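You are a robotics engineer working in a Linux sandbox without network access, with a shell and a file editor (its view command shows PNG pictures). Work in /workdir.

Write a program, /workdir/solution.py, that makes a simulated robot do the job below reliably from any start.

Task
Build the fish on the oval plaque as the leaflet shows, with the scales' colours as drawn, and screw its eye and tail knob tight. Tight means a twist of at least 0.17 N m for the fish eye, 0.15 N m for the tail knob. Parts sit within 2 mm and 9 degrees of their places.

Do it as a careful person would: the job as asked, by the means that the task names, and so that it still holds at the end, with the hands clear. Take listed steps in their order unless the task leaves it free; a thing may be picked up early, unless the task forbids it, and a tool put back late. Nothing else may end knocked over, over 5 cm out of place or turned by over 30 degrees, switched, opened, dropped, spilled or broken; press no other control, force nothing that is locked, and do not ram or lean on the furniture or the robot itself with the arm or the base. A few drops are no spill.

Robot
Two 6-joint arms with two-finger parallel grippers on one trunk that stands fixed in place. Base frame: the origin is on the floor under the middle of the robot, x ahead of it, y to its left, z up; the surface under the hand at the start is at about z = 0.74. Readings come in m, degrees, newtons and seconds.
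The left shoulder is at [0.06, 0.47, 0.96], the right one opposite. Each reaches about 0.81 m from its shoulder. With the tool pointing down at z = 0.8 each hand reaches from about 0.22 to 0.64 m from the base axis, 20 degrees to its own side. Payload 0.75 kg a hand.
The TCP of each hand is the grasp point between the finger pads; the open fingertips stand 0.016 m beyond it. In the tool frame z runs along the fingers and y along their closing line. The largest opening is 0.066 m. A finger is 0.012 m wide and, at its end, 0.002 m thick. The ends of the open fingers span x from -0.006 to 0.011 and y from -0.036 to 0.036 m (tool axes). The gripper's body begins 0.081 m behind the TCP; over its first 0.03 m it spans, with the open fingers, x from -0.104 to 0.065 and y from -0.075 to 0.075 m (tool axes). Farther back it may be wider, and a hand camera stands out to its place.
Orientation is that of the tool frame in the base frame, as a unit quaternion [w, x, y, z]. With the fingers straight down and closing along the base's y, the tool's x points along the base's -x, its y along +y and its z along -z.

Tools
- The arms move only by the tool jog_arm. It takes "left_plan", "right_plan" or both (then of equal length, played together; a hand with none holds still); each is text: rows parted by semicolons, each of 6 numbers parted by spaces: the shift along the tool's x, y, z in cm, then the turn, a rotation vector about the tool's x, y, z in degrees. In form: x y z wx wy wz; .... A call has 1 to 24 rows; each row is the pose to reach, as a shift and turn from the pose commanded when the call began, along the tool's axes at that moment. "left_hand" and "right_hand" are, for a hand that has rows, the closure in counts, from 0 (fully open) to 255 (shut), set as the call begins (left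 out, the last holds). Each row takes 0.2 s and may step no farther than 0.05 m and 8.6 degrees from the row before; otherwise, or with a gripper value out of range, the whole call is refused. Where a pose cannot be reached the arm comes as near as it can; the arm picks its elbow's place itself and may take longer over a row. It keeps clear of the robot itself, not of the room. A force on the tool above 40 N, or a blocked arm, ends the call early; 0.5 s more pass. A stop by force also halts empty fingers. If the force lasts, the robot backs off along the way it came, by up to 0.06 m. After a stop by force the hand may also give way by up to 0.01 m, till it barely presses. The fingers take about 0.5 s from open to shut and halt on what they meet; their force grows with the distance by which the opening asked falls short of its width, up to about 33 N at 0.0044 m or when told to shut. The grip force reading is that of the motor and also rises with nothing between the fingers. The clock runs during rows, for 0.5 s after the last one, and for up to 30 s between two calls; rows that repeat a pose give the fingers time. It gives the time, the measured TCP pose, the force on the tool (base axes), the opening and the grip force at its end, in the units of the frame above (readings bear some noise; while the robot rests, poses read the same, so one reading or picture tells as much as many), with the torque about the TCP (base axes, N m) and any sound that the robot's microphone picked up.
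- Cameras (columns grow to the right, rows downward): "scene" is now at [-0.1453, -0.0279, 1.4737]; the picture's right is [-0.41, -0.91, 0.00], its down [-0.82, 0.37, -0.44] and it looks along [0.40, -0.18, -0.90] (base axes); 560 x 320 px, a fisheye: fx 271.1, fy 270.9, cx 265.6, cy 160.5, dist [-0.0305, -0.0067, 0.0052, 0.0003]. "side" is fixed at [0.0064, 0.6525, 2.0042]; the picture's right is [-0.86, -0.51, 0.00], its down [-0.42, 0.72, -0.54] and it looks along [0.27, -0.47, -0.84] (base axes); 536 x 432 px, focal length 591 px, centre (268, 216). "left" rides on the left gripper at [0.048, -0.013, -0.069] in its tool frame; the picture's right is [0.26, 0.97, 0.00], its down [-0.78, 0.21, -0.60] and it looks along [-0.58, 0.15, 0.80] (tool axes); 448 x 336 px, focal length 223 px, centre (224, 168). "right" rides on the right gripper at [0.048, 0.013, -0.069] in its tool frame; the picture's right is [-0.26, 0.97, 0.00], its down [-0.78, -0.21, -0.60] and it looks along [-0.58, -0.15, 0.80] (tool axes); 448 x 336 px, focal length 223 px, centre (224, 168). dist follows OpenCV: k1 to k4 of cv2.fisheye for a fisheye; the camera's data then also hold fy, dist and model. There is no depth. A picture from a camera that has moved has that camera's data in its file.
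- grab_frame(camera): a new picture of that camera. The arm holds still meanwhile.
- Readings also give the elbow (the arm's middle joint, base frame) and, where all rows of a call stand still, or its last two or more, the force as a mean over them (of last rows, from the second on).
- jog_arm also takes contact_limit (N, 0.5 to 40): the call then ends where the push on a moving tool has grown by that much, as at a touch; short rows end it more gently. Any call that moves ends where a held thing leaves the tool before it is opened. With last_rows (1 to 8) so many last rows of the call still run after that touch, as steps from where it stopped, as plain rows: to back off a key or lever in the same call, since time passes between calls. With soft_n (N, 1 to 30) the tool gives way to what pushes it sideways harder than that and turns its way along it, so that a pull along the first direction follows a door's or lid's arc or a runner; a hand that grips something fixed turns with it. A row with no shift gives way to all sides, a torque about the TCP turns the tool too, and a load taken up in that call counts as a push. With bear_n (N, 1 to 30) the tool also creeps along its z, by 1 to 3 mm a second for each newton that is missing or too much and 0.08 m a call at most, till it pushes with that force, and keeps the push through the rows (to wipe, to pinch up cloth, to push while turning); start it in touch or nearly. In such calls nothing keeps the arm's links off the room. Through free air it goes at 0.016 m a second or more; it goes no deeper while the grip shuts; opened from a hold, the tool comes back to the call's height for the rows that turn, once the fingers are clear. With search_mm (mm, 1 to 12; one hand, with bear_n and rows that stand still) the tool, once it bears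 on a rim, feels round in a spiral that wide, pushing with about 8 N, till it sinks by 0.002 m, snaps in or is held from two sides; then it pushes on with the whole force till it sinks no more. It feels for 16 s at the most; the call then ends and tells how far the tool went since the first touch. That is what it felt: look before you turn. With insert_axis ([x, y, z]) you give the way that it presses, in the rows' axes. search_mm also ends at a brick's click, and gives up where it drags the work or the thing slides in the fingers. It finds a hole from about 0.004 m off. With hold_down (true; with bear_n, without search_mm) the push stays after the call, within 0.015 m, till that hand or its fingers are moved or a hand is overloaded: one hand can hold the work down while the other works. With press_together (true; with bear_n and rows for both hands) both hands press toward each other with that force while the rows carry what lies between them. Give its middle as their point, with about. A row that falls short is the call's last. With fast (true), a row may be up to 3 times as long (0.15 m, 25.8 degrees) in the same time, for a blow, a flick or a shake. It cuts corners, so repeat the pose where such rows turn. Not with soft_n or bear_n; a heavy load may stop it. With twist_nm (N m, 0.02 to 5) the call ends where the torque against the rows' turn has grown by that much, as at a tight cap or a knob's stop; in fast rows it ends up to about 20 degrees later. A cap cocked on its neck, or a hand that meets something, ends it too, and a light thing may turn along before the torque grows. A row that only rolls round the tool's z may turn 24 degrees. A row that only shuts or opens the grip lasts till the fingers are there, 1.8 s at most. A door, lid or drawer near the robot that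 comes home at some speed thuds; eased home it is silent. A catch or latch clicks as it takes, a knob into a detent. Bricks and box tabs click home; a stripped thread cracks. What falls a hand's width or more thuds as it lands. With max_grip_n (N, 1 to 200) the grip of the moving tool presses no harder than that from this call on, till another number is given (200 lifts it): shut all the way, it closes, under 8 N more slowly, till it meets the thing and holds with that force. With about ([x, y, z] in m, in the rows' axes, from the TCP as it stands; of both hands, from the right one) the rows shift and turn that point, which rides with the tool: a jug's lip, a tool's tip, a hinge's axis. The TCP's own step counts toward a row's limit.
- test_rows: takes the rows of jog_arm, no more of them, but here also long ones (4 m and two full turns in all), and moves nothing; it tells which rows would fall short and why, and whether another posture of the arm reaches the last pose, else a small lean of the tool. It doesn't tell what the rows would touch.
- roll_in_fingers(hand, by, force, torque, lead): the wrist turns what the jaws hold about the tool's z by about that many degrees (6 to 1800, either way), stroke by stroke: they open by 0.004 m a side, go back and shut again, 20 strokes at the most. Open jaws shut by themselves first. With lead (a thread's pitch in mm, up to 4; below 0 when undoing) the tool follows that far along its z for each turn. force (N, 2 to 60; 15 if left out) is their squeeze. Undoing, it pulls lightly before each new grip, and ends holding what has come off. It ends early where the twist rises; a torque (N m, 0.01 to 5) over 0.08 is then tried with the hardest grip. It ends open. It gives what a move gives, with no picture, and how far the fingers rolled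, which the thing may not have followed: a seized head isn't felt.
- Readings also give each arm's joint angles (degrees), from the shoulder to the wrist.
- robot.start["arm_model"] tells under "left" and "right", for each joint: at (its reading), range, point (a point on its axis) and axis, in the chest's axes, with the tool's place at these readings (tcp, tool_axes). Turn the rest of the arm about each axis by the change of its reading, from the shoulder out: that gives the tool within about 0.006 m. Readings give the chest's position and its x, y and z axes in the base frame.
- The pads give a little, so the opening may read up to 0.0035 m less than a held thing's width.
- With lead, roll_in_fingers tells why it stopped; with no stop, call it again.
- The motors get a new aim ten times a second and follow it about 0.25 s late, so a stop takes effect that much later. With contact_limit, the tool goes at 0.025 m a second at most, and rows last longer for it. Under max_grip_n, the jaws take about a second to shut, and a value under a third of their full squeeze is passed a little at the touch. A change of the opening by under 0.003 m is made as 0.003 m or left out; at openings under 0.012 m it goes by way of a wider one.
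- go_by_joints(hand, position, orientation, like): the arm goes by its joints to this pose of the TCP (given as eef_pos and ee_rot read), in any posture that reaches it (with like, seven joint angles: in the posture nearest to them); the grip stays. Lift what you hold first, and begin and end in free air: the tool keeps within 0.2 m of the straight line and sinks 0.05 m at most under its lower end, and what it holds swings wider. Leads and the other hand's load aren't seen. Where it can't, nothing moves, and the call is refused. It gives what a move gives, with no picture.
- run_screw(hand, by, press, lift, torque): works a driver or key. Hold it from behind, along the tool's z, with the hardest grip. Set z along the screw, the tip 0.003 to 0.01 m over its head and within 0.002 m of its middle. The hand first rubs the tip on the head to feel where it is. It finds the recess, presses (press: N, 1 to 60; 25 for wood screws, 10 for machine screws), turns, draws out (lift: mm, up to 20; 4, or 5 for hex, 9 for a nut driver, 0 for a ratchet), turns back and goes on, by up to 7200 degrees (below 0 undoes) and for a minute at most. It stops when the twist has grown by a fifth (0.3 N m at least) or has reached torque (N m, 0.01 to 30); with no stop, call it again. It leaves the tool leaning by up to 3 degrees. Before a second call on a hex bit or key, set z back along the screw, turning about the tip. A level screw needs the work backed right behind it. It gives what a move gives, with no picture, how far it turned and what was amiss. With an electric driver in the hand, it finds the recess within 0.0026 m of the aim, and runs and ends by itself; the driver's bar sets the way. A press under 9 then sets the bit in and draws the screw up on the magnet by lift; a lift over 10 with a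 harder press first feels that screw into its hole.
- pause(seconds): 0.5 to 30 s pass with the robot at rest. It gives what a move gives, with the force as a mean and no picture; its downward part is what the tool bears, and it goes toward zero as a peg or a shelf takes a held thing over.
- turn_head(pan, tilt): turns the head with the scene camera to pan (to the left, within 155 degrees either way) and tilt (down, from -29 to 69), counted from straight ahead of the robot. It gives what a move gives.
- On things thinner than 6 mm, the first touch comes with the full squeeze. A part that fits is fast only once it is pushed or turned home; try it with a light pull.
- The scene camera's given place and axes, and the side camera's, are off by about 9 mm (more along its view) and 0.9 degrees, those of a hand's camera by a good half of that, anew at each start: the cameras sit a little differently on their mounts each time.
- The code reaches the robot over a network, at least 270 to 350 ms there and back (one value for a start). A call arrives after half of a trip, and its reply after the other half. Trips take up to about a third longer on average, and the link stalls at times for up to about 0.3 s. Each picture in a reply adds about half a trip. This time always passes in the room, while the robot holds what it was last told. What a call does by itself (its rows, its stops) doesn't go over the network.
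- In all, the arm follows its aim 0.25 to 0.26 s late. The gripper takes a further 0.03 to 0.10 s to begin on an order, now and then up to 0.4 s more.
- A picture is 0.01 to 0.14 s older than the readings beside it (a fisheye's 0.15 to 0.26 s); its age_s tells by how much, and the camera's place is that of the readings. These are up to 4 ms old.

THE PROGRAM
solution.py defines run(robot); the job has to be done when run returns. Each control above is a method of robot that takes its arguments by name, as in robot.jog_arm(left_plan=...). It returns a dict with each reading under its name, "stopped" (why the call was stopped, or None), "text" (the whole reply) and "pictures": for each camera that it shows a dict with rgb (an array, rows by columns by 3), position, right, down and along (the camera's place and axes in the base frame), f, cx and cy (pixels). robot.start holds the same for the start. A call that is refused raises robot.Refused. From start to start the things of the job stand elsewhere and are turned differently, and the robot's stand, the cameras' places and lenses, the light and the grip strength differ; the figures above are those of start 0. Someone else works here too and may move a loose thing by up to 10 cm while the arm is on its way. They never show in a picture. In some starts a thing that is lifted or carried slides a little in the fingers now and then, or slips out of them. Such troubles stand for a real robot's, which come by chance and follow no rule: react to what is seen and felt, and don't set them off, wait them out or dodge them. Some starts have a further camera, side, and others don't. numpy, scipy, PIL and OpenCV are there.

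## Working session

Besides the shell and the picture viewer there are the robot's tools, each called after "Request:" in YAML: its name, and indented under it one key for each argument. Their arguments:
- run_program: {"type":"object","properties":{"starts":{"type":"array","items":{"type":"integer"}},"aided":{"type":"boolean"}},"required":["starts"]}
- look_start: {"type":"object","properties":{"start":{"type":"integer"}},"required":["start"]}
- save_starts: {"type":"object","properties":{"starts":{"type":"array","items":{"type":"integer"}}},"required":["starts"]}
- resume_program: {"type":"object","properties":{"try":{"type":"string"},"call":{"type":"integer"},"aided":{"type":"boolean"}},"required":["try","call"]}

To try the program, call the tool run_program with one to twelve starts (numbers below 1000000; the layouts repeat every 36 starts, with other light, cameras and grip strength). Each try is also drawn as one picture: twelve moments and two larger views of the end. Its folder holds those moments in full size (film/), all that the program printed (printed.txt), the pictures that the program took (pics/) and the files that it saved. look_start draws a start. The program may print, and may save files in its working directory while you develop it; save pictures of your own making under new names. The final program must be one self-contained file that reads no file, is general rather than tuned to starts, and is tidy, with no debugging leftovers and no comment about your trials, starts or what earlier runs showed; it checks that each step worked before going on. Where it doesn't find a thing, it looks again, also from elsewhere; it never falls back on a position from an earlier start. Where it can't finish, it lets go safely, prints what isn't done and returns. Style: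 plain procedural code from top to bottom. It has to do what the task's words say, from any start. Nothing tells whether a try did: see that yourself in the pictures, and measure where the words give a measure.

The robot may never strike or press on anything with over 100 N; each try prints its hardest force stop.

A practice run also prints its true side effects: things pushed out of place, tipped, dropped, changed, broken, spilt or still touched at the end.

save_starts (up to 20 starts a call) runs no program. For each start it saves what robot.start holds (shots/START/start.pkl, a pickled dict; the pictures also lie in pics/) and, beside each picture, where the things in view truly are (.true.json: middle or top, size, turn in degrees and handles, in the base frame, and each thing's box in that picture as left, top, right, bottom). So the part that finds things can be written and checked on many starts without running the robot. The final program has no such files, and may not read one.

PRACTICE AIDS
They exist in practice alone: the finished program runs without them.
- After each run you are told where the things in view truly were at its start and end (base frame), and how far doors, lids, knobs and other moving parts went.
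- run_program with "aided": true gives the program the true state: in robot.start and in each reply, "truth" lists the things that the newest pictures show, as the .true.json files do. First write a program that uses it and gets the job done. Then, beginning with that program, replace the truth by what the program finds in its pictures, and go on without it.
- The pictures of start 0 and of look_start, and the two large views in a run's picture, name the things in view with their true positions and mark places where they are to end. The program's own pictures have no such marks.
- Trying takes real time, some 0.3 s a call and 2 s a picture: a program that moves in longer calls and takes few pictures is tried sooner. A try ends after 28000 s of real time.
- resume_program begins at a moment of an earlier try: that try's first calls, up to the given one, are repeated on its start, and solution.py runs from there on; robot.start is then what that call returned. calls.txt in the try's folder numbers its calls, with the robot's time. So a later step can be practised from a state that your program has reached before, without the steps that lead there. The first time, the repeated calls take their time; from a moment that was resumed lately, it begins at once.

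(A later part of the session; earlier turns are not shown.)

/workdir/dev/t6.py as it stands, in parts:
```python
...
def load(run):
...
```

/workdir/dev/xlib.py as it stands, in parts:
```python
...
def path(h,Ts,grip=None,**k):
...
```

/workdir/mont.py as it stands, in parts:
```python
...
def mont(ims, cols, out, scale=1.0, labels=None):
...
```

View /workdir/start0/pics/000_side.png

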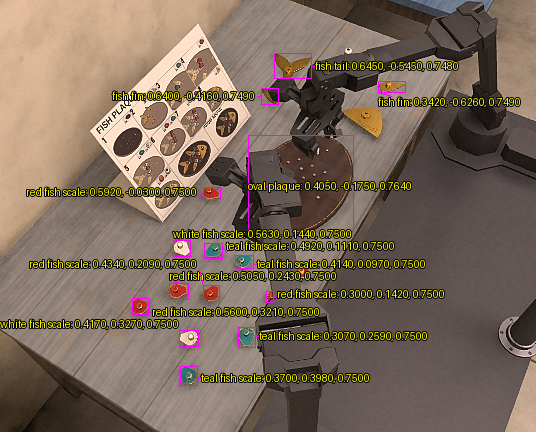

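```bash
cd /workdir; cat dev/ba.py; echo ------; cat dev/t6.py; echo -----; cat dev/t7.py; echo ----; cat dev/e2.py; cat mont.py
```

```text
import sys; sys.path.insert(0,'/workdir/dev'); sys.path.insert(0,'/workdir')
from xlib import *
from mont import mont
from t3 import rect
from scipy.optimize import least_squares
from scipy.ndimage import map_coordinates
from scipy.spatial import cKDTree
F=223.3; CX=np.array([223.5,167.5])
def proj(T,P):
    Q=P@T[:3,:3].T+T[:3,3]; return F*Q[...,:2]/Q[...,2:]+CX
def dp(x): return pose(rv(x[3:6]),x[:3])
grid=[(-.046,0),(-.023,.02),(-.023,-.02),(0,.04),(0,0),(0,-.04),(.023,.06),(.023,.02),(.023,-.02),(.023,-.06),(.046,.04),(.046,0),(.046,-.04),(-.034,.065),(-.034,-.065)]
PEG=np.c_[np.array(grid),np.full(15,.020)]
def blobs(rgb):
    g=rgb.min(2).astype('f4'); th=g-cv2.morphologyEx(g,cv2.MORPH_OPEN,np.ones((21,21)))
    n,lab,st,ce=cv2.connectedComponentsWithStats((th>30).astype('u1'))
    return ce[1:][(st[1:,4]>5)&(st[1:,4]<400)]
def init_pose(p,O):
    T=inv(campose(p))@O; b=blobs(p['rgb']); tr=cKDTree(b); best=None
    for a in np.arange(-8,8.1,1):
        for dx in np.arange(-.012,.0121,.002):
            for dy in np.arange(-.012,.0121,.002):
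                T2=T@pose(Rz(a),[dx,dy,0]); d,i=tr.query(proj(T2,PEG)); s=np.minimum(d,5).sum()
                if best is None or s<best[0]: best=(s,T2,d,i)
    s,T2,d,i=best; ok=d<5
    r=least_squares(lambda x:(proj(T2@dp(x),PEG[ok])-b[i[ok]]).ravel(),np.zeros(6),loss='soft_l1')
    return T2@dp(r.x),ok
def fingermask(ps):
    m=np.max([cv2.GaussianBlur(p['rgb'].max(2),(0,0),1) for p in ps],0)<75
    return cv2.dilate(m.astype('u1'),np.ones((9,9)))>0
# shape params
names=['s','fx','fy','fa1','fa2','ra','rb','rz','cx','cy','dx']
g0=np.array([.003,-.034,.065,np.radians(40),np.radians(-40),.167,.117,.015,-.012,0,.023])
S4=np.array([[1,0],[0,1],[-1,0],[0,-1]],float)
TH=np.linspace(0,2*np.pi,120,endpoint=False)
def model(g):
    s,fx,fy,fa1,fa2,ra,rb,rz,cx,cy,dx=g
    P=[];N=[]
    for k in range(15):
        c=PEG[k,:2]*[dx/.023,1] if k<13 else np.array([fx,fy*(1 if k==13 else -1)]); a=0 if k<13 else (fa1 if k==13 else fa2)
        R=rv([0,0,a])[:2,:2]
        for n in S4:
            for t in(-.4,.4):
                P.append(np.r_[c+R@(n+t*np.array([-n[1],n[0]]))*s,.020]); N.append(np.r_[R@np.array([-n[1],n[0]]),0])
    P=np.r_[P,np.c_[cx+ra*np.cos(TH),cy+rb*np.sin(TH),np.full(120,rz)]]; N=np.r_[N,np.c_[-ra*np.sin(TH),rb*np.cos(TH),0*TH]]
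    return P,N/np.linalg.norm(N,axis=1)[:,None]
def measure(p,T,g,mask,ok,rng=3):
    P,D=model(g); u=proj(T,P); t=proj(T,P+D*1e-4)-u; t/=np.linalg.norm(t,axis=1)[:,None]; n=np.c_[-t[:,1],t[:,0]]
    s=np.arange(-rng-2,rng+2.01,.25); q=u[:,None]+n[:,None]*s[None,:,None]
    im=cv2.GaussianBlur(p['rgb'].astype('f4').mean(2),(0,0),.6)
    pr=map_coordinates(im,[q[...,1],q[...,0]],order=3,mode='nearest')
    ed=(pr[:,6:-10]-pr[:,10:-6]); rd=(2*pr[:,8:-8]-pr[:,:-16]-pr[:,16:])
    sc=np.r_[ed[:120],rd[120:]]; k=sc.argmax(1); val=sc.max(1)
    good=(u>4).all(1)&(u<[444,332]).all(1)&((P@T[2,:3]+T[2,3])>0.02)
    ui=np.clip(u.round().astype(int),0,[447,335]); good&=~mask[ui[:,1],ui[:,0]]&(val>12)&(k>0)&(k<sc.shape[1]-1)
    good[:120]&=np.repeat(ok,8)
    cam=inv(T)[:3,3]; v=cam-P; out=np.cross(D,[0,0,1]); good[:120]&=((v*out).sum(1)+v[:,2]>0)[:120]
    return good,u+n*s[8:-8][k][:,None],n
if __name__=='__main__':
    L=pickle.load(open('runs/005_start0/log.pkl','rb'))
    es=[e for e in L if e['name']=='grab_frame' and e['tag']=='plaque']+[L[0]]
    ps=[e['r']['pictures']['right'] for e in es]
    mask=fingermask([e['r']['pictures']['right'] for e in L if e['name']=='grab_frame'])
    O=pose(Rz(-92),[0.405,-0.175,0.74])
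    Ts,oks=zip(*[init_pose(p,O) for p in ps]); Ts=list(Ts); g=g0.copy()
    print([o.sum() for o in oks])
    for rng in(3,3,3,2,2):
        M=[measure(p,T,g,mask,ok,rng) for p,T,ok in zip(ps,Ts,oks)]
        def res(x):
            P,_=model(g+x[:len(g)]); o=[]
            for i,(good,u,n) in enumerate(M):
                o.append(((proj(Ts[i]@dp(x[len(g)+6*i:][:6]),P[good])-u[good])*n[good]).sum(1))
            return np.concatenate(o)
        r=least_squares(res,np.zeros(len(g)+6*len(ps)),loss='cauchy',f_scale=.5,x_scale='jac',max_nfev=15)
        Ts=[T@dp(r.x[len(g)+6*i:][:6]) for i,T in enumerate(Ts)]; g=g+r.x[:len(g)]
        print(np.median(abs(r.fun)),len(r.fun),{n:round(float(np.degrees(v) if n[:2]=='fa' else v*1000),2) for n,v in zip(names,g)})
    O=O@pose(p=[-g[8],0,0])
    for e,p,T in zip(es,ps,Ts):
        C=O@inv(T); Cn=campose(p); Tm=meas(e['last'],'right'); Tt=C@inv(Cn)@Tm; D=inv(Tm)@Tt
        print(joints(e['last'],'right'),'world',((Tt-Tm)[:3,3]*1000).round(1),np.degrees(logR(Tt[:3,:3]@Tm[:3,:3].T)).round(2),'tool',(D[:3,3]*1000).round(1),np.degrees(logR(D[:3,:3])).round(2))
    pickle.dump((Ts,g,es,L[0]['r']['arm_model']),open('dev/ba0.pkl','wb'))
    ims=[rect(p,inv(T),np.eye(4),g[7],(0.2,0.14),0.00025).astype('f4') for p,T in zip(ps,Ts)]
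    ms=[rect(dict(p,rgb=np.dstack([(~mask).astype('u1')*255]*3)),inv(T),np.eye(4),g[7],(0.2,0.14),0.00025)/255. for p,T in zip(ps,Ts)]
    cv2.imwrite('v/a.png',sum(i*m for i,m in zip(ims,ms))/(sum(ms)+1e-3)*1.5)
------
import sys; sys.path.insert(0,'/workdir/dev'); sys.path.insert(0,'/workdir')
from ba import *
np.set_printoptions(suppress=True,linewidth=200)
def load(run):
    out,O,m=pickle.load(open(run+'/pnp.pkl','rb'))
    Xs=[inv(o['M'])@o['C'] for o in out]
    X=pose(Rot.from_matrix([x[:3,:3] for x in Xs]).mean().as_matrix(),np.mean([x[:3,3] for x in Xs],0))
    for o in out:
        o['Tm']=o['C']@inv(X); o['qf']=ik(m,o['Tm'],o['q']); T,J=fk(m,o['qf'],True); o['J']=J
        def tq(pl):
            d=T[:3,:3]@pl; return -(J[2]+np.cross(J[3:].T,d)[:,2])
        o['g']=tq(np.array([0,0,-.1]))
        o['gx']=tq(np.array([1,0,-.1]))-o['g']
    return out,O,m,X
if __name__=='__main__':
  for run in sys.argv[2:]:
    out,O,m,X=load(run)
    def pred(x,o):
        return fk(m,o['qf']+np.r_[0,x[:5]]+np.r_[0,x[14:18],0]*(o['g']+x[19]*.01*o['gx'])*[0,2,3,10,10,0])@dp(x[5:11]*[.001,.001,.001,.01745,.01745,.01745])
    def res(x):
        R=[]
        for o in out:
            Tt=O@pose(Rz(x[13]),[x[11]*.001,x[12]*.001,x[18]*.001])@inv(o['T'])@inv(X); Tp=pred(x,o)
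            R.append(np.r_[((Tt-Tp)@[0,0,.1,1])[:3]*1000,np.degrees(logR(Tt[:3,:3]@Tp[:3,:3].T))*3])
        return np.array(R)
    r=least_squares(lambda x:np.r_[res(x).ravel(),x*.05],np.zeros(20),loss='soft_l1')
    R=res(r.x)/[1,1,1,3,3,3]; x=r.x
    print(run,'dq',x[:5].round(2),'X',x[5:11].round(2),'O',x[[11,12,18,13]].round(2),'sag',x[14:18].round(2),x[19:],'\n rms',R.std(0).round(2))
    if sys.argv[1]=='v':
        for o,e in zip(out,R): print(o['tag'],o['qf'].round(1),e.round(2))
-----
import sys; sys.path.insert(0,'/workdir/dev'); sys.path.insert(0,'/workdir')
from ba import *
np.set_printoptions(suppress=True,linewidth=200)
# a_front,a_rear,t,zt,b_front,b_rear,T
g0=np.array([8,3,1.,16,15,9,12,0.,1.,0,0])
def fm(g,w):
    af,ar,t,zt,bf,br,T,y0,sl,ax,az=g*.001; P=[];D=[]; y=w/2+y0
    for s in(1,-1):
        for A,B,ts in(((bf,y+T,zt-.03),(af,y+t,zt),np.linspace(0,.93,10)),((af,y,zt),(-ar,y,zt),np.linspace(.2,.8,6)),((-ar,y,zt),(-br,y+sl,zt-.03),np.linspace(.07,1.3,12))):
            A=np.array(A)*[1,s,1]+[s*ax,0,s*az];B=np.array(B)*[1,s,1]+[s*ax,0,s*az]
            P+=[A+(B-A)*k for k in ts]; D+=[(B-A)*s]*len(ts)
    return np.array(P),np.array(D)
def ms(im,T,P,D,rng):
    u=proj(T,P); t=proj(T,P+D*1e-3)-u; t/=np.linalg.norm(t,axis=1)[:,None]; n=np.c_[-t[:,1],t[:,0]]
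    s=np.arange(-rng-1,rng+1.01,.125); q=u[:,None]+n[:,None]*s[None,:,None]
    pr=map_coordinates(np.minimum(im,70) if rng>3 else im,[q[...,1],q[...,0]],order=3,mode='nearest')
    ed=pr[:,12:-4]-pr[:,4:-12]; k=ed.argmax(1)
    return (ed.max(1)>(3 if rng>3 else 8))&(k>0)&(k<ed.shape[1]-1)&(u>3).all(1)&(u<[444,332]).all(1),u+n*s[8:-8][k][:,None],n
def gray(p): return cv2.GaussianBlur(p['rgb'].astype('f4').mean(2),(0,0),.7)
sets=[]
for s in range(36):
    d=pickle.load(open(f'shots/{s}/start.pkl','rb'))
    for h in('left','right'): sets.append((inv(meas(d,h))@campose(d['pictures'][h]),[(gray(d['pictures'][h]),d[h+'_width'])]))
for e in pickle.load(open('runs/006_start0/log.pkl','rb')):
    if e['name']=='grab_frame' and e['tag']=='fingers':
        h=e['k']['camera']
        if e['last'][h+'_width']>.01: sets[h=='right'][1].append((gray(e['r']['pictures'][h]),e['last'][h+'_width']))
SC=np.array([.003]*3+[.005]*3)
def TT(X,x): return inv(pose(rv(x[3:]*SC[3:])@X[:3,:3],X[:3,3]+x[:3]*SC[:3]))
xs=np.zeros((len(sets),6)); g=g0.copy()
for rng in(30,20,12,8,5,3,3,2,2,2):
    Hs=0;bs=0;allr=[]
    for i,(X,ims) in enumerate(sets):
        M=[ms(im,TT(X,xs[i]),*fm(g,w),rng) for im,w in ims]
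        sg=.15*rng
        def res(x,g): return np.r_[np.concatenate([((proj(TT(X,x),fm(g,w)[0])-u)*n).sum(1)[ok] for (im,w),(ok,u,n) in zip(ims,M)])/sg,x]
        for it in range(3):
            r=res(xs[i],g); W=1/(1+r**2); W[-6:]=1
            J=np.array([(res(xs[i]+e*1e-4,g)-r)/1e-4 for e in np.eye(6)]).T
            xs[i]-=np.linalg.solve(J.T*W@J,J.T*W@r)
        r=res(xs[i],g); Jg=np.array([(res(xs[i],g+e*1e-4)-r)/1e-4 for e in np.eye(len(g))]).T
        Q=np.diag(W)-(J.T*W).T@np.linalg.solve(J.T*W@J,J.T*W)
        Hs=Hs+Jg.T@Q@Jg; bs=bs+Jg.T@Q@r; allr.append(np.median(abs(r[:-6]))*sg)
    g-=np.linalg.solve(Hs+np.eye(len(g))*1,bs)
    print(g.round(2),np.median(allr).round(3),np.max(allr).round(2))
print((xs*SC).std(0)*[1000,1000,1000,57,57,57],(xs*SC).mean(0)*[1000,1000,1000,57,57,57],abs(xs*SC).max(0)*[1000,1000,1000,57,57,57])
for s in(0,1,6): print(s,(xs[2*s:2*s+2]*SC*[1000,1000,1000,57,57,57]).round(2))
----
def run(robot):
    init(robot)
    for h,name,P,d0 in[('right','head',[0.35,-0.465,0.75],0.19),('right','knob',[0.525,-0.46,0.75],0.13),('right','eye',[0.525,-0.69,0.75],0.13),('right','fin',[0.342,-0.626,0.75],0.14),('right','tail',[0.645,-0.545,0.75],0.17),('left','teal',[0.37,0.398,0.75],0.125),('left','red',[0.3,0.142,0.75],0.125)]:
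        G.tag=name
        sy=0.47 if h=='left' else -0.47
        a=np.degrees(np.arctan2(P[1]-sy,P[0]-0.06))
        goj(h,pose(tool(a,10),[P[0]-0.02,P[1],0.9]))
        for dy,pitch,roll,dd in[(0,10,0,0),(0,10,70,0),(0,10,140,0),(0,10,-70,0),(0,10,-140,0),(0,45,0,0.03),(0,60,175,0.03),(60,40,0,0.03),(-60,40,0,0.03),(0,-15,0,0.01)]:
            T=aim(h,P,tool(a+dy,pitch,roll),d0+dd,(224,75))
            if pitch>50: T=aim(h,P,tool(a+dy,pitch,0),d0+0.04,(224,60))
            T[2,3]=max(T[2,3],0.805)
            if goj(h,T): pic(h)
        goj(h,pose(tool(a,10),[P[0]-0.02,P[1],0.9]))
    G.tag='fingers'
    for h in('left','right'):
        goj(h,pose(tool(0,0),[0.5,0.05 if h=='left' else -0.57,0.82]) if h=='right' else pose(tool(0,0),[0.52,0.42,0.82]))
        for g in(0,64,128,192,255):
            move(h,G.cmd[h],g,hold=2); pic(h)
    save()
import cv2, numpy as np, sys
def mont(ims, cols, out, scale=1.0, labels=None):
    ims=[cv2.imread(i) if isinstance(i,str) else i for i in ims]
    if scale!=1: ims=[cv2.resize(i,None,fx=scale,fy=scale,interpolation=cv2.INTER_CUBIC if scale>1 else cv2.INTER_AREA) for i in ims]
    h=max(i.shape[0] for i in ims); w=max(i.shape[1] for i in ims)
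    rows=(len(ims)+cols-1)//cols
    M=np.zeros((rows*h,cols*w,3),np.uint8)
    for k,i in enumerate(ims):
        if i.ndim==2: i=cv2.cvtColor(i,cv2.COLOR_GRAY2BGR)
        r,c=divmod(k,cols); M[r*h:r*h+i.shape[0],c*w:c*w+i.shape[1]]=i
        if labels: cv2.putText(M,str(labels[k]),(c*w+3,r*h+14),cv2.FONT_HERSHEY_SIMPLEX,0.5,(0,255,255),1)
    cv2.imwrite(out,M)
if __name__=='__main__':
    mont(sys.argv[4:],int(sys.argv[2]),sys.argv[1],float(sys.argv[3]),[s[-24:] for s in sys.argv[4:]])
```

```bash
cd /workdir; ls runs/006_start0/pics | head -100; cat shots/0/pics/*side.true.json | head -60
```

```text
000_left.json
000_left.png
000_right.json
000_right.png
000_scene.json
000_scene.png
000_side.json
000_side.png
003_right.json
003_right.png
006_right.json
006_right.png
008_right.json
008_right.png
011_right.json
011_right.png
013_right.json
013_right.png
018_right.json
018_right.png
020_right.json
020_right.png
023_right.json
023_right.png
028_right.json
028_right.png
030_right.json
030_right.png
032_right.json
032_right.png
035_right.json
035_right.png
037_right.json
037_right.png
040_right.json
040_right.png
042_right.json
042_right.png
045_right.json
045_right.png
047_right.json
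047_right.png
050_right.json
050_right.png
055_right.json
055_right.png
057_right.json
057_right.png
059_right.json
059_right.png
062_right.json
062_right.png
064_right.json
064_right.png
067_right.json
067_right.png
069_right.json
069_right.png
072_right.json
072_right.png
074_right.json
074_right.png
077_right.json
077_right.png
082_right.json
082_right.png
084_right.json
084_right.png
086_right.json
086_right.png
089_right.json
089_right.png
091_right.json
091_right.png
094_right.json
094_right.png
097_right.json
097_right.png
100_right.json
100_right.png
102_right.json
102_right.png
107_right.json
107_right.png
109_right.json
109_right.png
111_right.json
111_right.png
114_right.json
114_right.png
116_right.json
116_right.png
118_right.json
118_right.png
121_right.json
121_right.png
123_right.json
123_right.png
125_right.json
125_right.png
{"time_s": 0.0, "things": [{"name": "oval plaque", "centre": [0.405, -0.175, 0.764], "size": [0.35, 0.249, 0.048], "yaw": -92.0, "tilt": 0, "foot_top_z": [0.74, 0.788], "box": [248, 135, 353, 237]}, {"name": "fish tail", "centre": [0.645, -0.545, 0.748], "size": [0.104, 0.116, 0.016], "yaw": 109.0, "tilt": 0, "foot_top_z": [0.74, 0.756], "box": [274, 53, 311, 78]}, {"name": "fish fin", "centre": [0.64, -0.416, 0.749], "size": [0.076, 0.036, 0.018], "yaw": -16.0, "tilt": 0, "foot_top_z": [0.74, 0.758], "box": [261, 88, 278, 104]}, {"name": "fish fin", "centre": [0.342, -0.626, 0.749], "size": [0.076, 0.036, 0.018], "yaw": -139.0, "tilt": 0, "foot_top_z": [0.74, 0.758], "box": [378, 81, 405, 92]}, {"name": "teal fish scale", "centre": [0.307, 0.259, 0.75], "size": [0.043, 0.039, 0.021], "yaw": 129.0, "tilt": 0, "foot_top_z": [0.74, 0.761], "box": [238, 327, 255, 347]}, {"name": "red fish scale", "centre": [0.505, 0.243, 0.75], "size":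 [0.043, 0.039, 0.021], "yaw": -140.0, "tilt": 0, "foot_top_z": [0.74, 0.761], "box": [169, 283, 188, 299]}, {"name": "red fish scale", "centre": [0.56, 0.321, 0.75], "size": [0.043, 0.039, 0.021], "yaw": -23.0, "tilt": 0, "foot_top_z": [0.74, 0.761], "box": [132, 298, 148, 314]}, {"name": "white fish scale", "centre": [0.593, -0.124, 0.75], "size": [0.043, 0.039, 0.021], "yaw": -141.0, "tilt": 0, "foot_top_z": [0.74, 0.761]}, {"name": "teal fish scale", "centre": [0.492, 0.111, 0.75], "size": [0.043, 0.039, 0.021], "yaw": 59.0, "tilt": 0, "foot_top_z": [0.74, 0.761], "box": [204, 243, 222, 258]}, {"name": "white fish scale", "centre": [0.563, 0.144, 0.75], "size": [0.043, 0.039, 0.021], "yaw": 166.0, "tilt": 0, "foot_top_z": [0.74, 0.761], "box": [173, 240, 190, 256]}, {"name": "teal fish scale", "centre": [0.37, 0.398, 0.75], "size": [0.043, 0.039, 0.021], "yaw": -22.0, "tilt": 0, "foot_top_z": [0.74, 0.761], "box": [180, 366, 197, 385]}, {"name": "red fish scale", "centre": [0.3, 0.142, 0.75], "size": [0.043, 0.039, 0.021], "yaw": -115.0, "tilt": 0, "foot_top_z": [0.74, 0.761], "box": [266, 291, 273, 302]}, {"name": "red fish scale", "centre": [0.434, 0.209, 0.75], "size": [0.043, 0.039, 0.021], "yaw": -85.0, "tilt": 0, "foot_top_z": [0.74, 0.761], "box": [203, 285, 219, 301]}, {"name": "teal fish scale", "centre": [0.414, 0.097, 0.75], "size": [0.043, 0.039, 0.021], "yaw": -119.0, "tilt": 0, "foot_top_z": [0.74, 0.761], "box": [235, 255, 253, 268]}, {"name": "red fish scale", "centre": [0.592, -0.03, 0.75], "size": [0.043, 0.039, 0.021], "yaw": -164.0, "tilt": 0, "foot_top_z": [0.74, 0.761], "box": [203, 187, 220, 199]}, {"name": "white fish scale", "centre": [0.417, 0.327, 0.75], "size": [0.043, 0.039, 0.021], "yaw": 22.0, "tilt": 0, "foot_top_z": [0.74, 0.761], "box":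 [179, 330, 198, 346]}]}
```

```bash
cd /workdir; cat > dev/v1.py <<'E'
import sys; sys.path.insert(0,'/workdir/dev'); sys.path.insert(0,'/workdir')
from xlib import *
from mont import mont
L=pickle.load(open(sys.argv[1]+'/log.pkl','rb'))
tags=sys.argv[2].split(',')
es=[(i,e) for i,e in enumerate(L) if e['name']=='grab_frame' and (e['tag'] in tags or tags==['all'])]
x0,x1,y0,y1=map(int,sys.argv[5].split(',')) if len(sys.argv)>5 else (0,448,0,336)
if len(sys.argv)>6: es=es[eval('slice(%s)'%sys.argv[6])]
mont([list(e['r']['pictures'].values())[0]['rgb'][y0:y1,x0:x1,::-1].copy() for i,e in es],int(sys.argv[3]),'v/a.png',float(sys.argv[4]),['%d %s'%(i,e['tag']) for i,e in es])
E
python3 dev/v1.py runs/006_start0 teal,red 5 2 150,310,0,160
```

```text
(no output)
```

View /workdir/v/a.png

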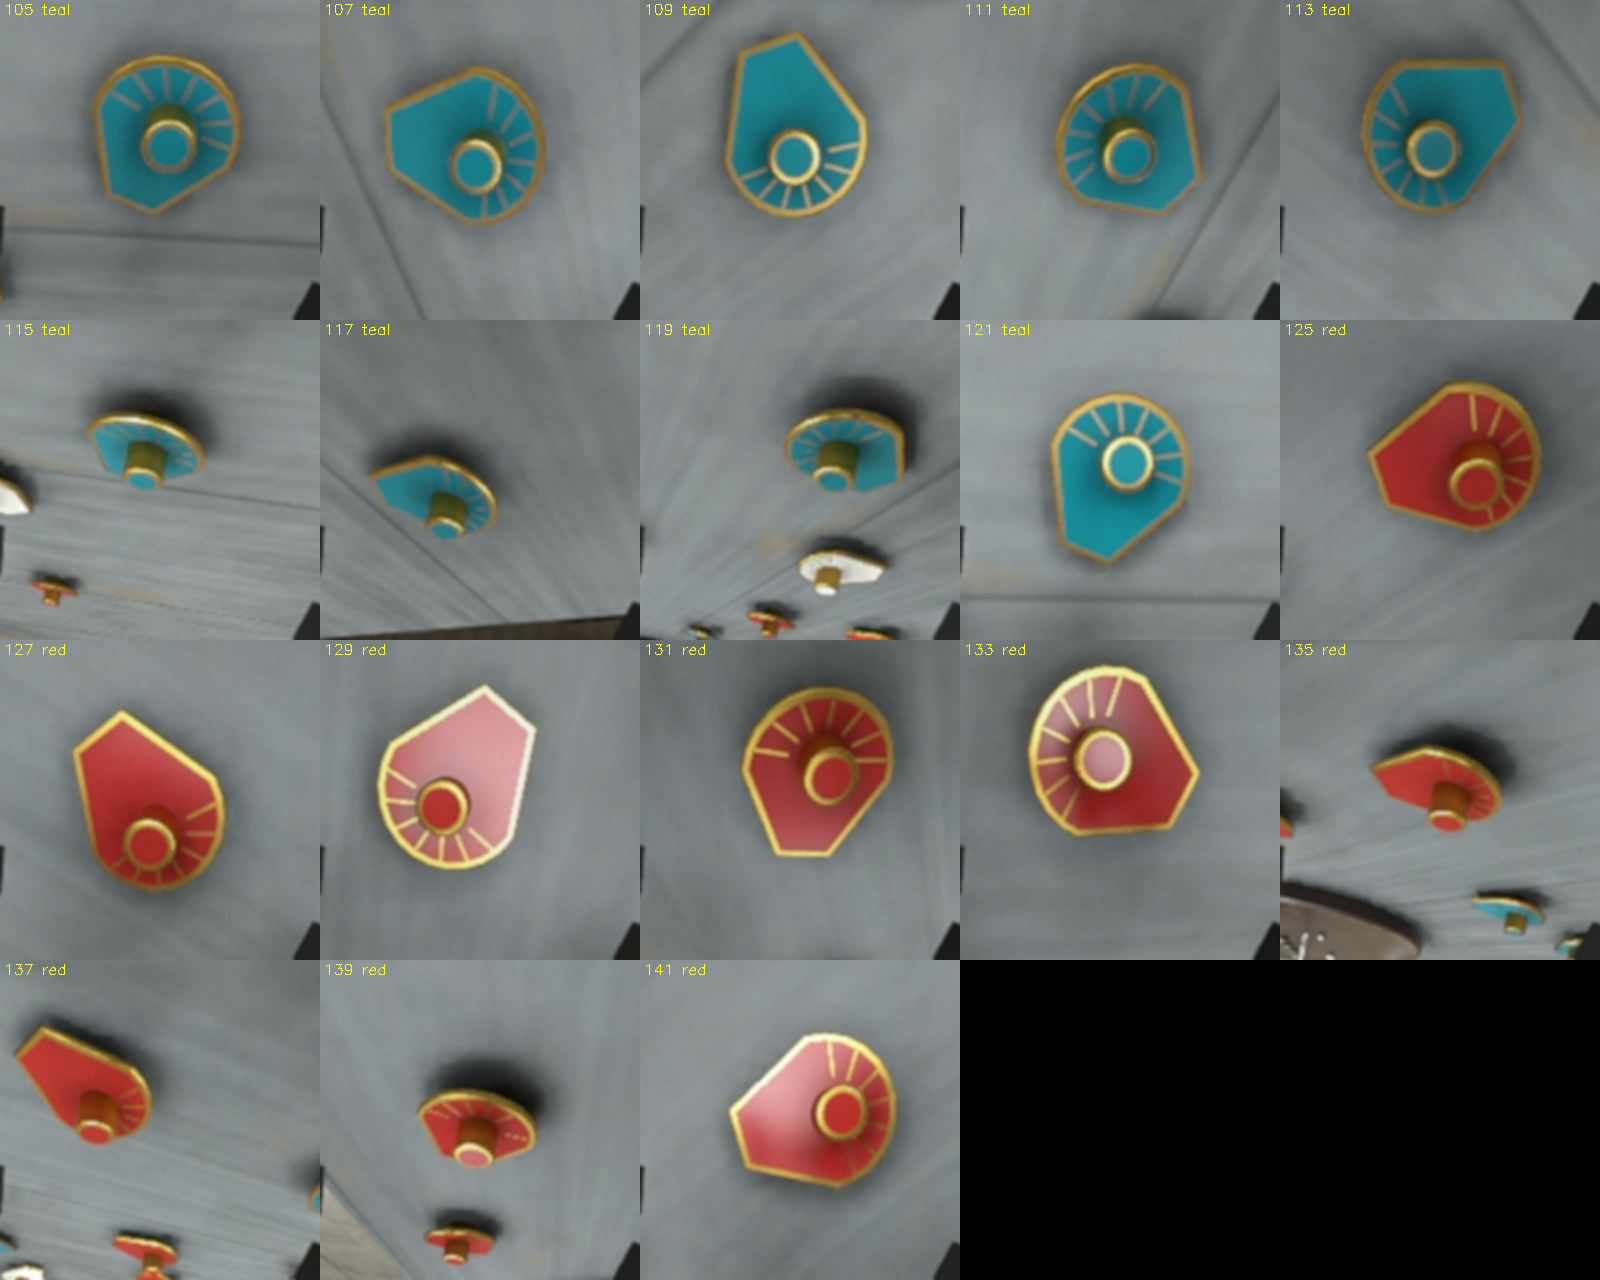

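```bash
cd /workdir; python3 dev/v1.py runs/006_start0 head,fin,tail 5 1.1 80,370,0,200
```

```text
(no output)
```

View /workdir/v/a.png

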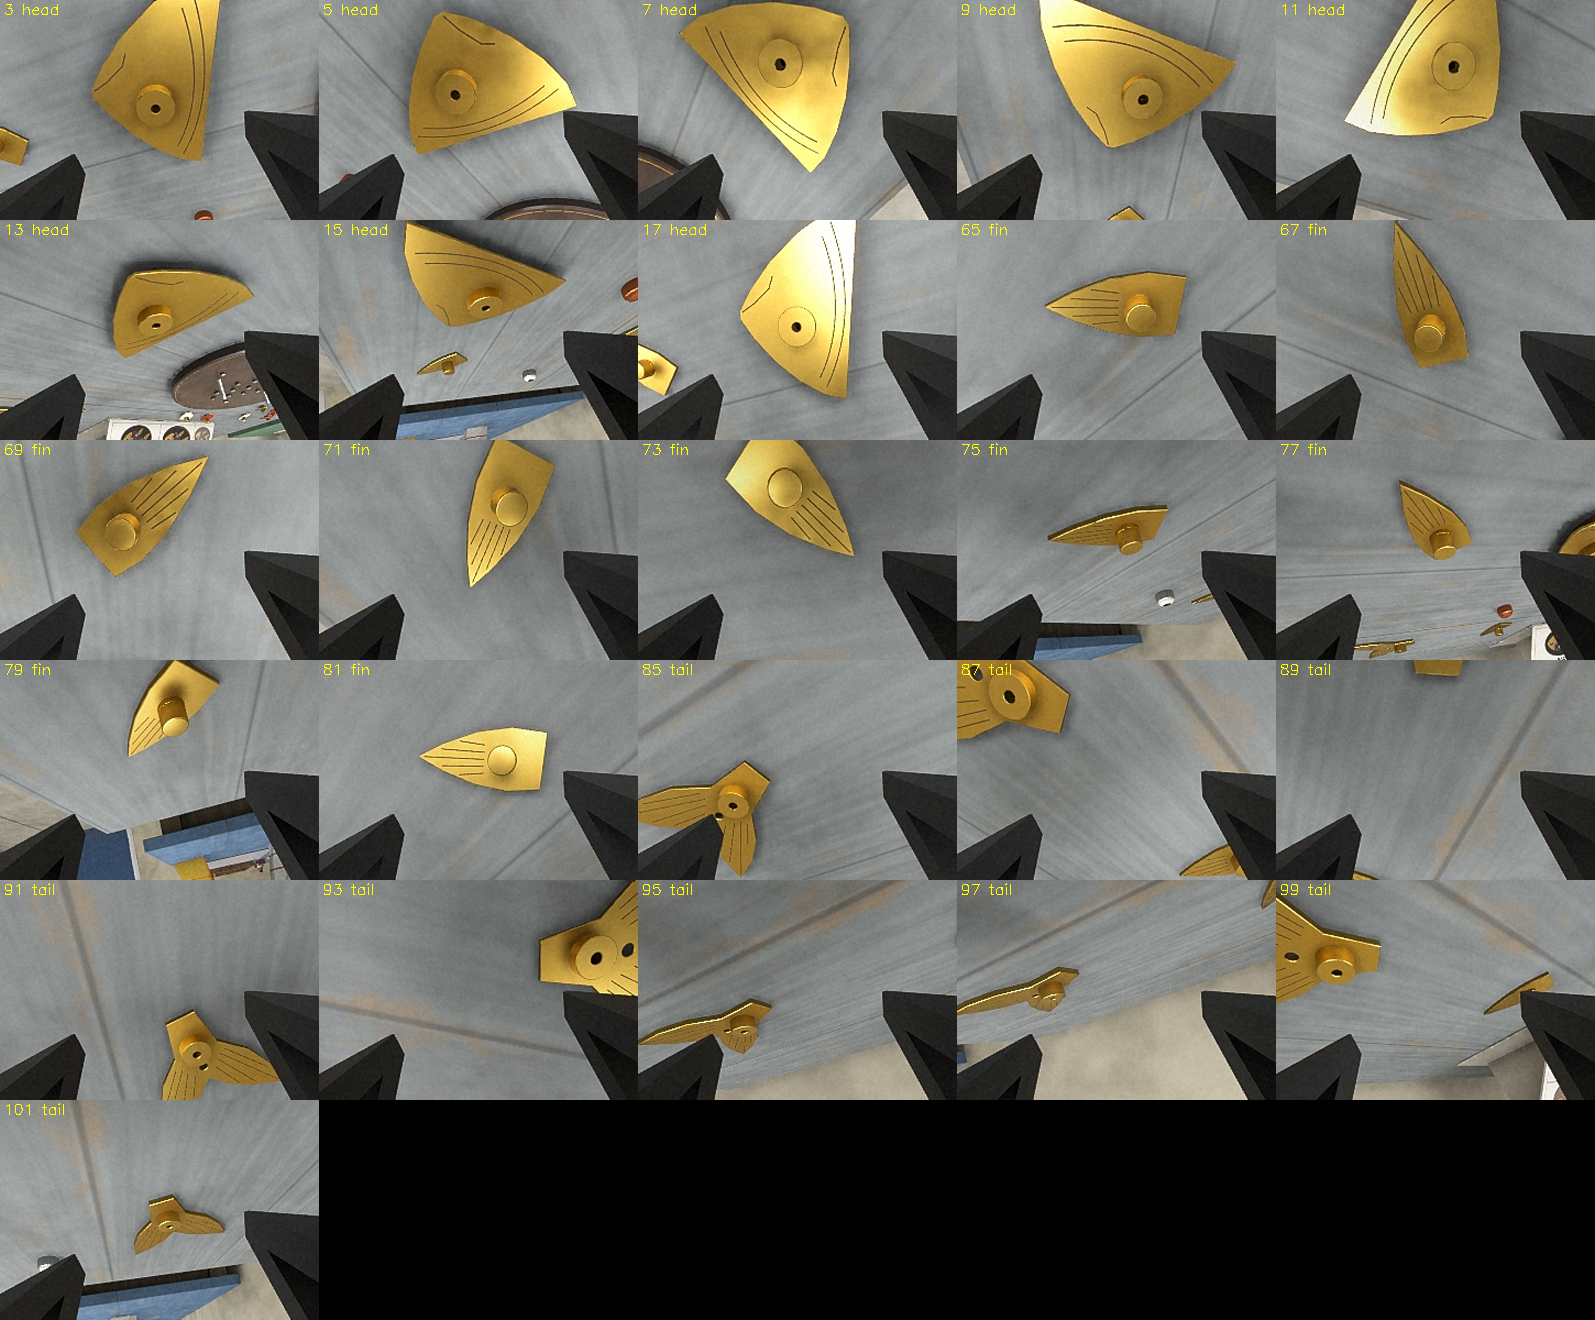

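```bash
cd /workdir; python3 dev/t6.py n runs/007_start0 runs/007_start1 runs/007_start6; time python3 dev/t7.py | tail -8; python3 - <<'E'
import pickle
for s in range(0,36,5):
    d=pickle.load(open(f'/workdir/shots/{s}/start.pkl','rb'))
    print(s,[(d['pictures'][h]['f'],d['pictures'][h]['cx'],d['pictures'][h]['cy']) for h in('left','right')],d['chest position'],d['arm_model']['right']['point'][:2],d['arm_model']['right']['range'])
print(d['pictures']['left'].keys())
E
python3 mont.py v/a.png 4 0.75 shots/{1,2,3,4,7,9,12,15,20,25,30,35}/pics/*scene.png; cat dev/t3.py | head -20
```

```text
runs/007_start0 dq [ 0.01  0.34 -0.88  1.54  2.36] X [-1.35 -1.27  2.22 -0.05  0.06  2.35] O [ 3.3  -4.81 -3.8  -0.09] sag [-0.06  0.02  0.83  0.29] [-0.06667102] 
 rms [0.31 0.28 0.38 0.26 0.27 0.14]
runs/007_start1 dq [ 0.2   0.19 -3.53  0.45  0.28] X [-7.58  3.77 -0.95  0.17 -0.02  0.31] O [ 9.8   0.3  -2.87 -0.84] sag [ 0.11 -0.14  0.86  0.12] [0.53390602] 
 rms [0.3  0.31 0.47 0.34 0.29 0.12]
runs/007_start6 dq [ 1.29 -0.08 -0.26 -0.85  0.45] X [-4.34  1.64  8.78 -0.59 -0.29  0.46] O [  0.89   0.9  -12.61   0.01] sag [-0.94  0.45  1.06  1.09] [-1.06081306] 
 rms [0.63 0.47 0.54 0.58 0.83 0.13]
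[ 9.12  0.61  2.16 16.14 15.31 11.21 14.76 -0.01  2.87  0.02 -0.06] 0.104 0.13
[4.06317811 3.64100338 4.53326747 0.28373378 0.23619747 0.29808732] [-0.00110169  0.7024139   0.00296654 -0.02011965 -0.00301828 -0.02166201] [ 9.65798689  9.79417943 10.89633723  0.89533941  0.5732575   0.75495325]
0 [[-1.69 -2.84  0.31 -0.63  0.49 -0.06]
 [ 0.79 -0.63 -0.88 -0.06  0.1  -0.01]]
1 [[-2.73 -1.55  5.77 -0.23  0.27 -0.15]
 [-7.29  4.66 -2.34  0.22 -0.24 -0.01]]
6 [[ 6.41 -0.56 -6.93  0.17 -0.13 -0.18]
 [-2.44  2.59  0.79 -0.15 -0.33 -0.29]]
0 [(223.3, 224.0, 168.0), (223.3, 224.0, 168.0)] [0.0, -0.0, 0.9599] [[0.06, -0.47, -0.048], [0.06, -0.47, 0.0]] [[-175.0, 175.0], [-104.0, 70.0], [0.0, 0.0], [2.0, 178.0], [-175.0, 175.0], [-105.0, 126.0], [-175.0, 175.0]]
5 [(223.3, 224.0, 168.0), (223.3, 224.0, 168.0)] [-0.0001, 0.0001, 0.96] [[0.06, -0.47, -0.048], [0.06, -0.47, 0.0]] [[-175.0, 175.0], [-104.0, 70.0], [0.0, 0.0], [2.0, 178.0], [-175.0, 175.0], [-105.0, 126.0], [-175.0, 175.0]]
10 [(223.3, 224.0, 168.0), (223.3, 224.0, 168.0)] [-0.0001, -0.0001, 0.9599] [[0.06, -0.47, -0.0481], [0.06, -0.47, 0.0]] [[-175.0, 175.0], [-104.0, 70.0], [0.0, 0.0], [2.0, 178.0], [-175.0, 175.0], [-105.0, 126.0], [-175.0, 175.0]]
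15 [(223.3, 224.0, 168.0), (223.3, 224.0, 168.0)] [-0.0001, -0.0001, 0.9601] [[0.06, -0.47, -0.048], [0.06, -0.47, 0.0]] [[-175.0, 175.0], [-104.0, 70.0], [0.0, 0.0], [2.0, 178.0], [-175.0, 175.0], [-105.0, 126.0], [-175.0, 175.0]]
20 [(223.3, 224.0, 168.0), (223.3, 224.0, 168.0)] [0.0001, 0.0, 0.96] [[0.06, -0.47, -0.048], [0.06, -0.47, 0.0]] [[-175.0, 175.0], [-104.0, 70.0], [0.0, 0.0], [2.0, 178.0], [-175.0, 175.0], [-105.0, 126.0], [-175.0, 175.0]]
25 [(223.3, 224.0, 168.0), (223.3, 224.0, 168.0)] [-0.0001, 0.0001, 0.96] [[0.06, -0.47, -0.048], [0.06, -0.47, 0.0]] [[-175.0, 175.0], [-104.0, 70.0], [0.0, 0.0], [2.0, 178.0], [-175.0, 175.0], [-105.0, 126.0], [-175.0, 175.0]]
30 [(223.3, 224.0, 168.0), (223.3, 224.0, 168.0)] [0.0, -0.0, 0.96] [[0.06, -0.47, -0.0481], [0.06, -0.47, 0.0]] [[-175.0, 175.0], [-104.0, 70.0], [0.0, 0.0], [2.0, 178.0], [-175.0, 175.0], [-105.0, 126.0], [-175.0, 175.0]]
35 [(223.3, 224.0, 168.0), (223.3, 224.0, 168.0)] [-0.0001, -0.0002, 0.96] [[0.06, -0.47, -0.0481], [0.06, -0.47, 0.0]] [[-175.0, 175.0], [-104.0, 70.0], [0.0, 0.0], [2.0, 178.0], [-175.0, 175.0], [-105.0, 126.0], [-175.0, 175.0]]
dict_keys(['position', 'right', 'down', 'along', 'f', 'cx', 'cy', 'age_s', 'rgb'])
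import sys; sys.path.insert(0,'/workdir/dev'); sys.path.insert(0,'/workdir')
from xlib import *
from mont import mont
def rect(p,C,O,z,ext,res):
    # O: pose of the object frame; returns top view
    xs=np.arange(-ext[0],ext[0],res); ys=np.arange(ext[1],-ext[1],-res)
    X,Y=np.meshgrid(xs,ys); P=np.stack([X,Y,np.full_like(X,z)],-1)
    T=inv(C)@O; Q=P@T[:3,:3].T+T[:3,3]
    u=p['f']*Q[...,0]/Q[...,2]+p['cx']-.5; v=p['f']*Q[...,1]/Q[...,2]+p['cy']-.5
    return cv2.remap(p['rgb'][...,::-1],u.astype('f4'),v.astype('f4'),cv2.INTER_CUBIC)
if __name__=='__main__':
    L=pickle.load(open('runs/005_start0/log.pkl','rb'))
    ps=[e['r']['pictures']['right'] for e in L if e['name']=='grab_frame' and e['tag']=='plaque']
    O=pose(Rz(-92),[0.405,-0.175,0.74])
    ims=[rect(p,campose(p),O,0.02,(0.2,0.14),0.0005) for p in ps]
    for im in ims: cv2.drawMarker(im,(400,280),(0,255,0))
    mont([ims[i] for i in(0,1,3,4)],2,'v/a.png')
real	0m9.203s
user	0m9.229s
sys	0m0.119s
```

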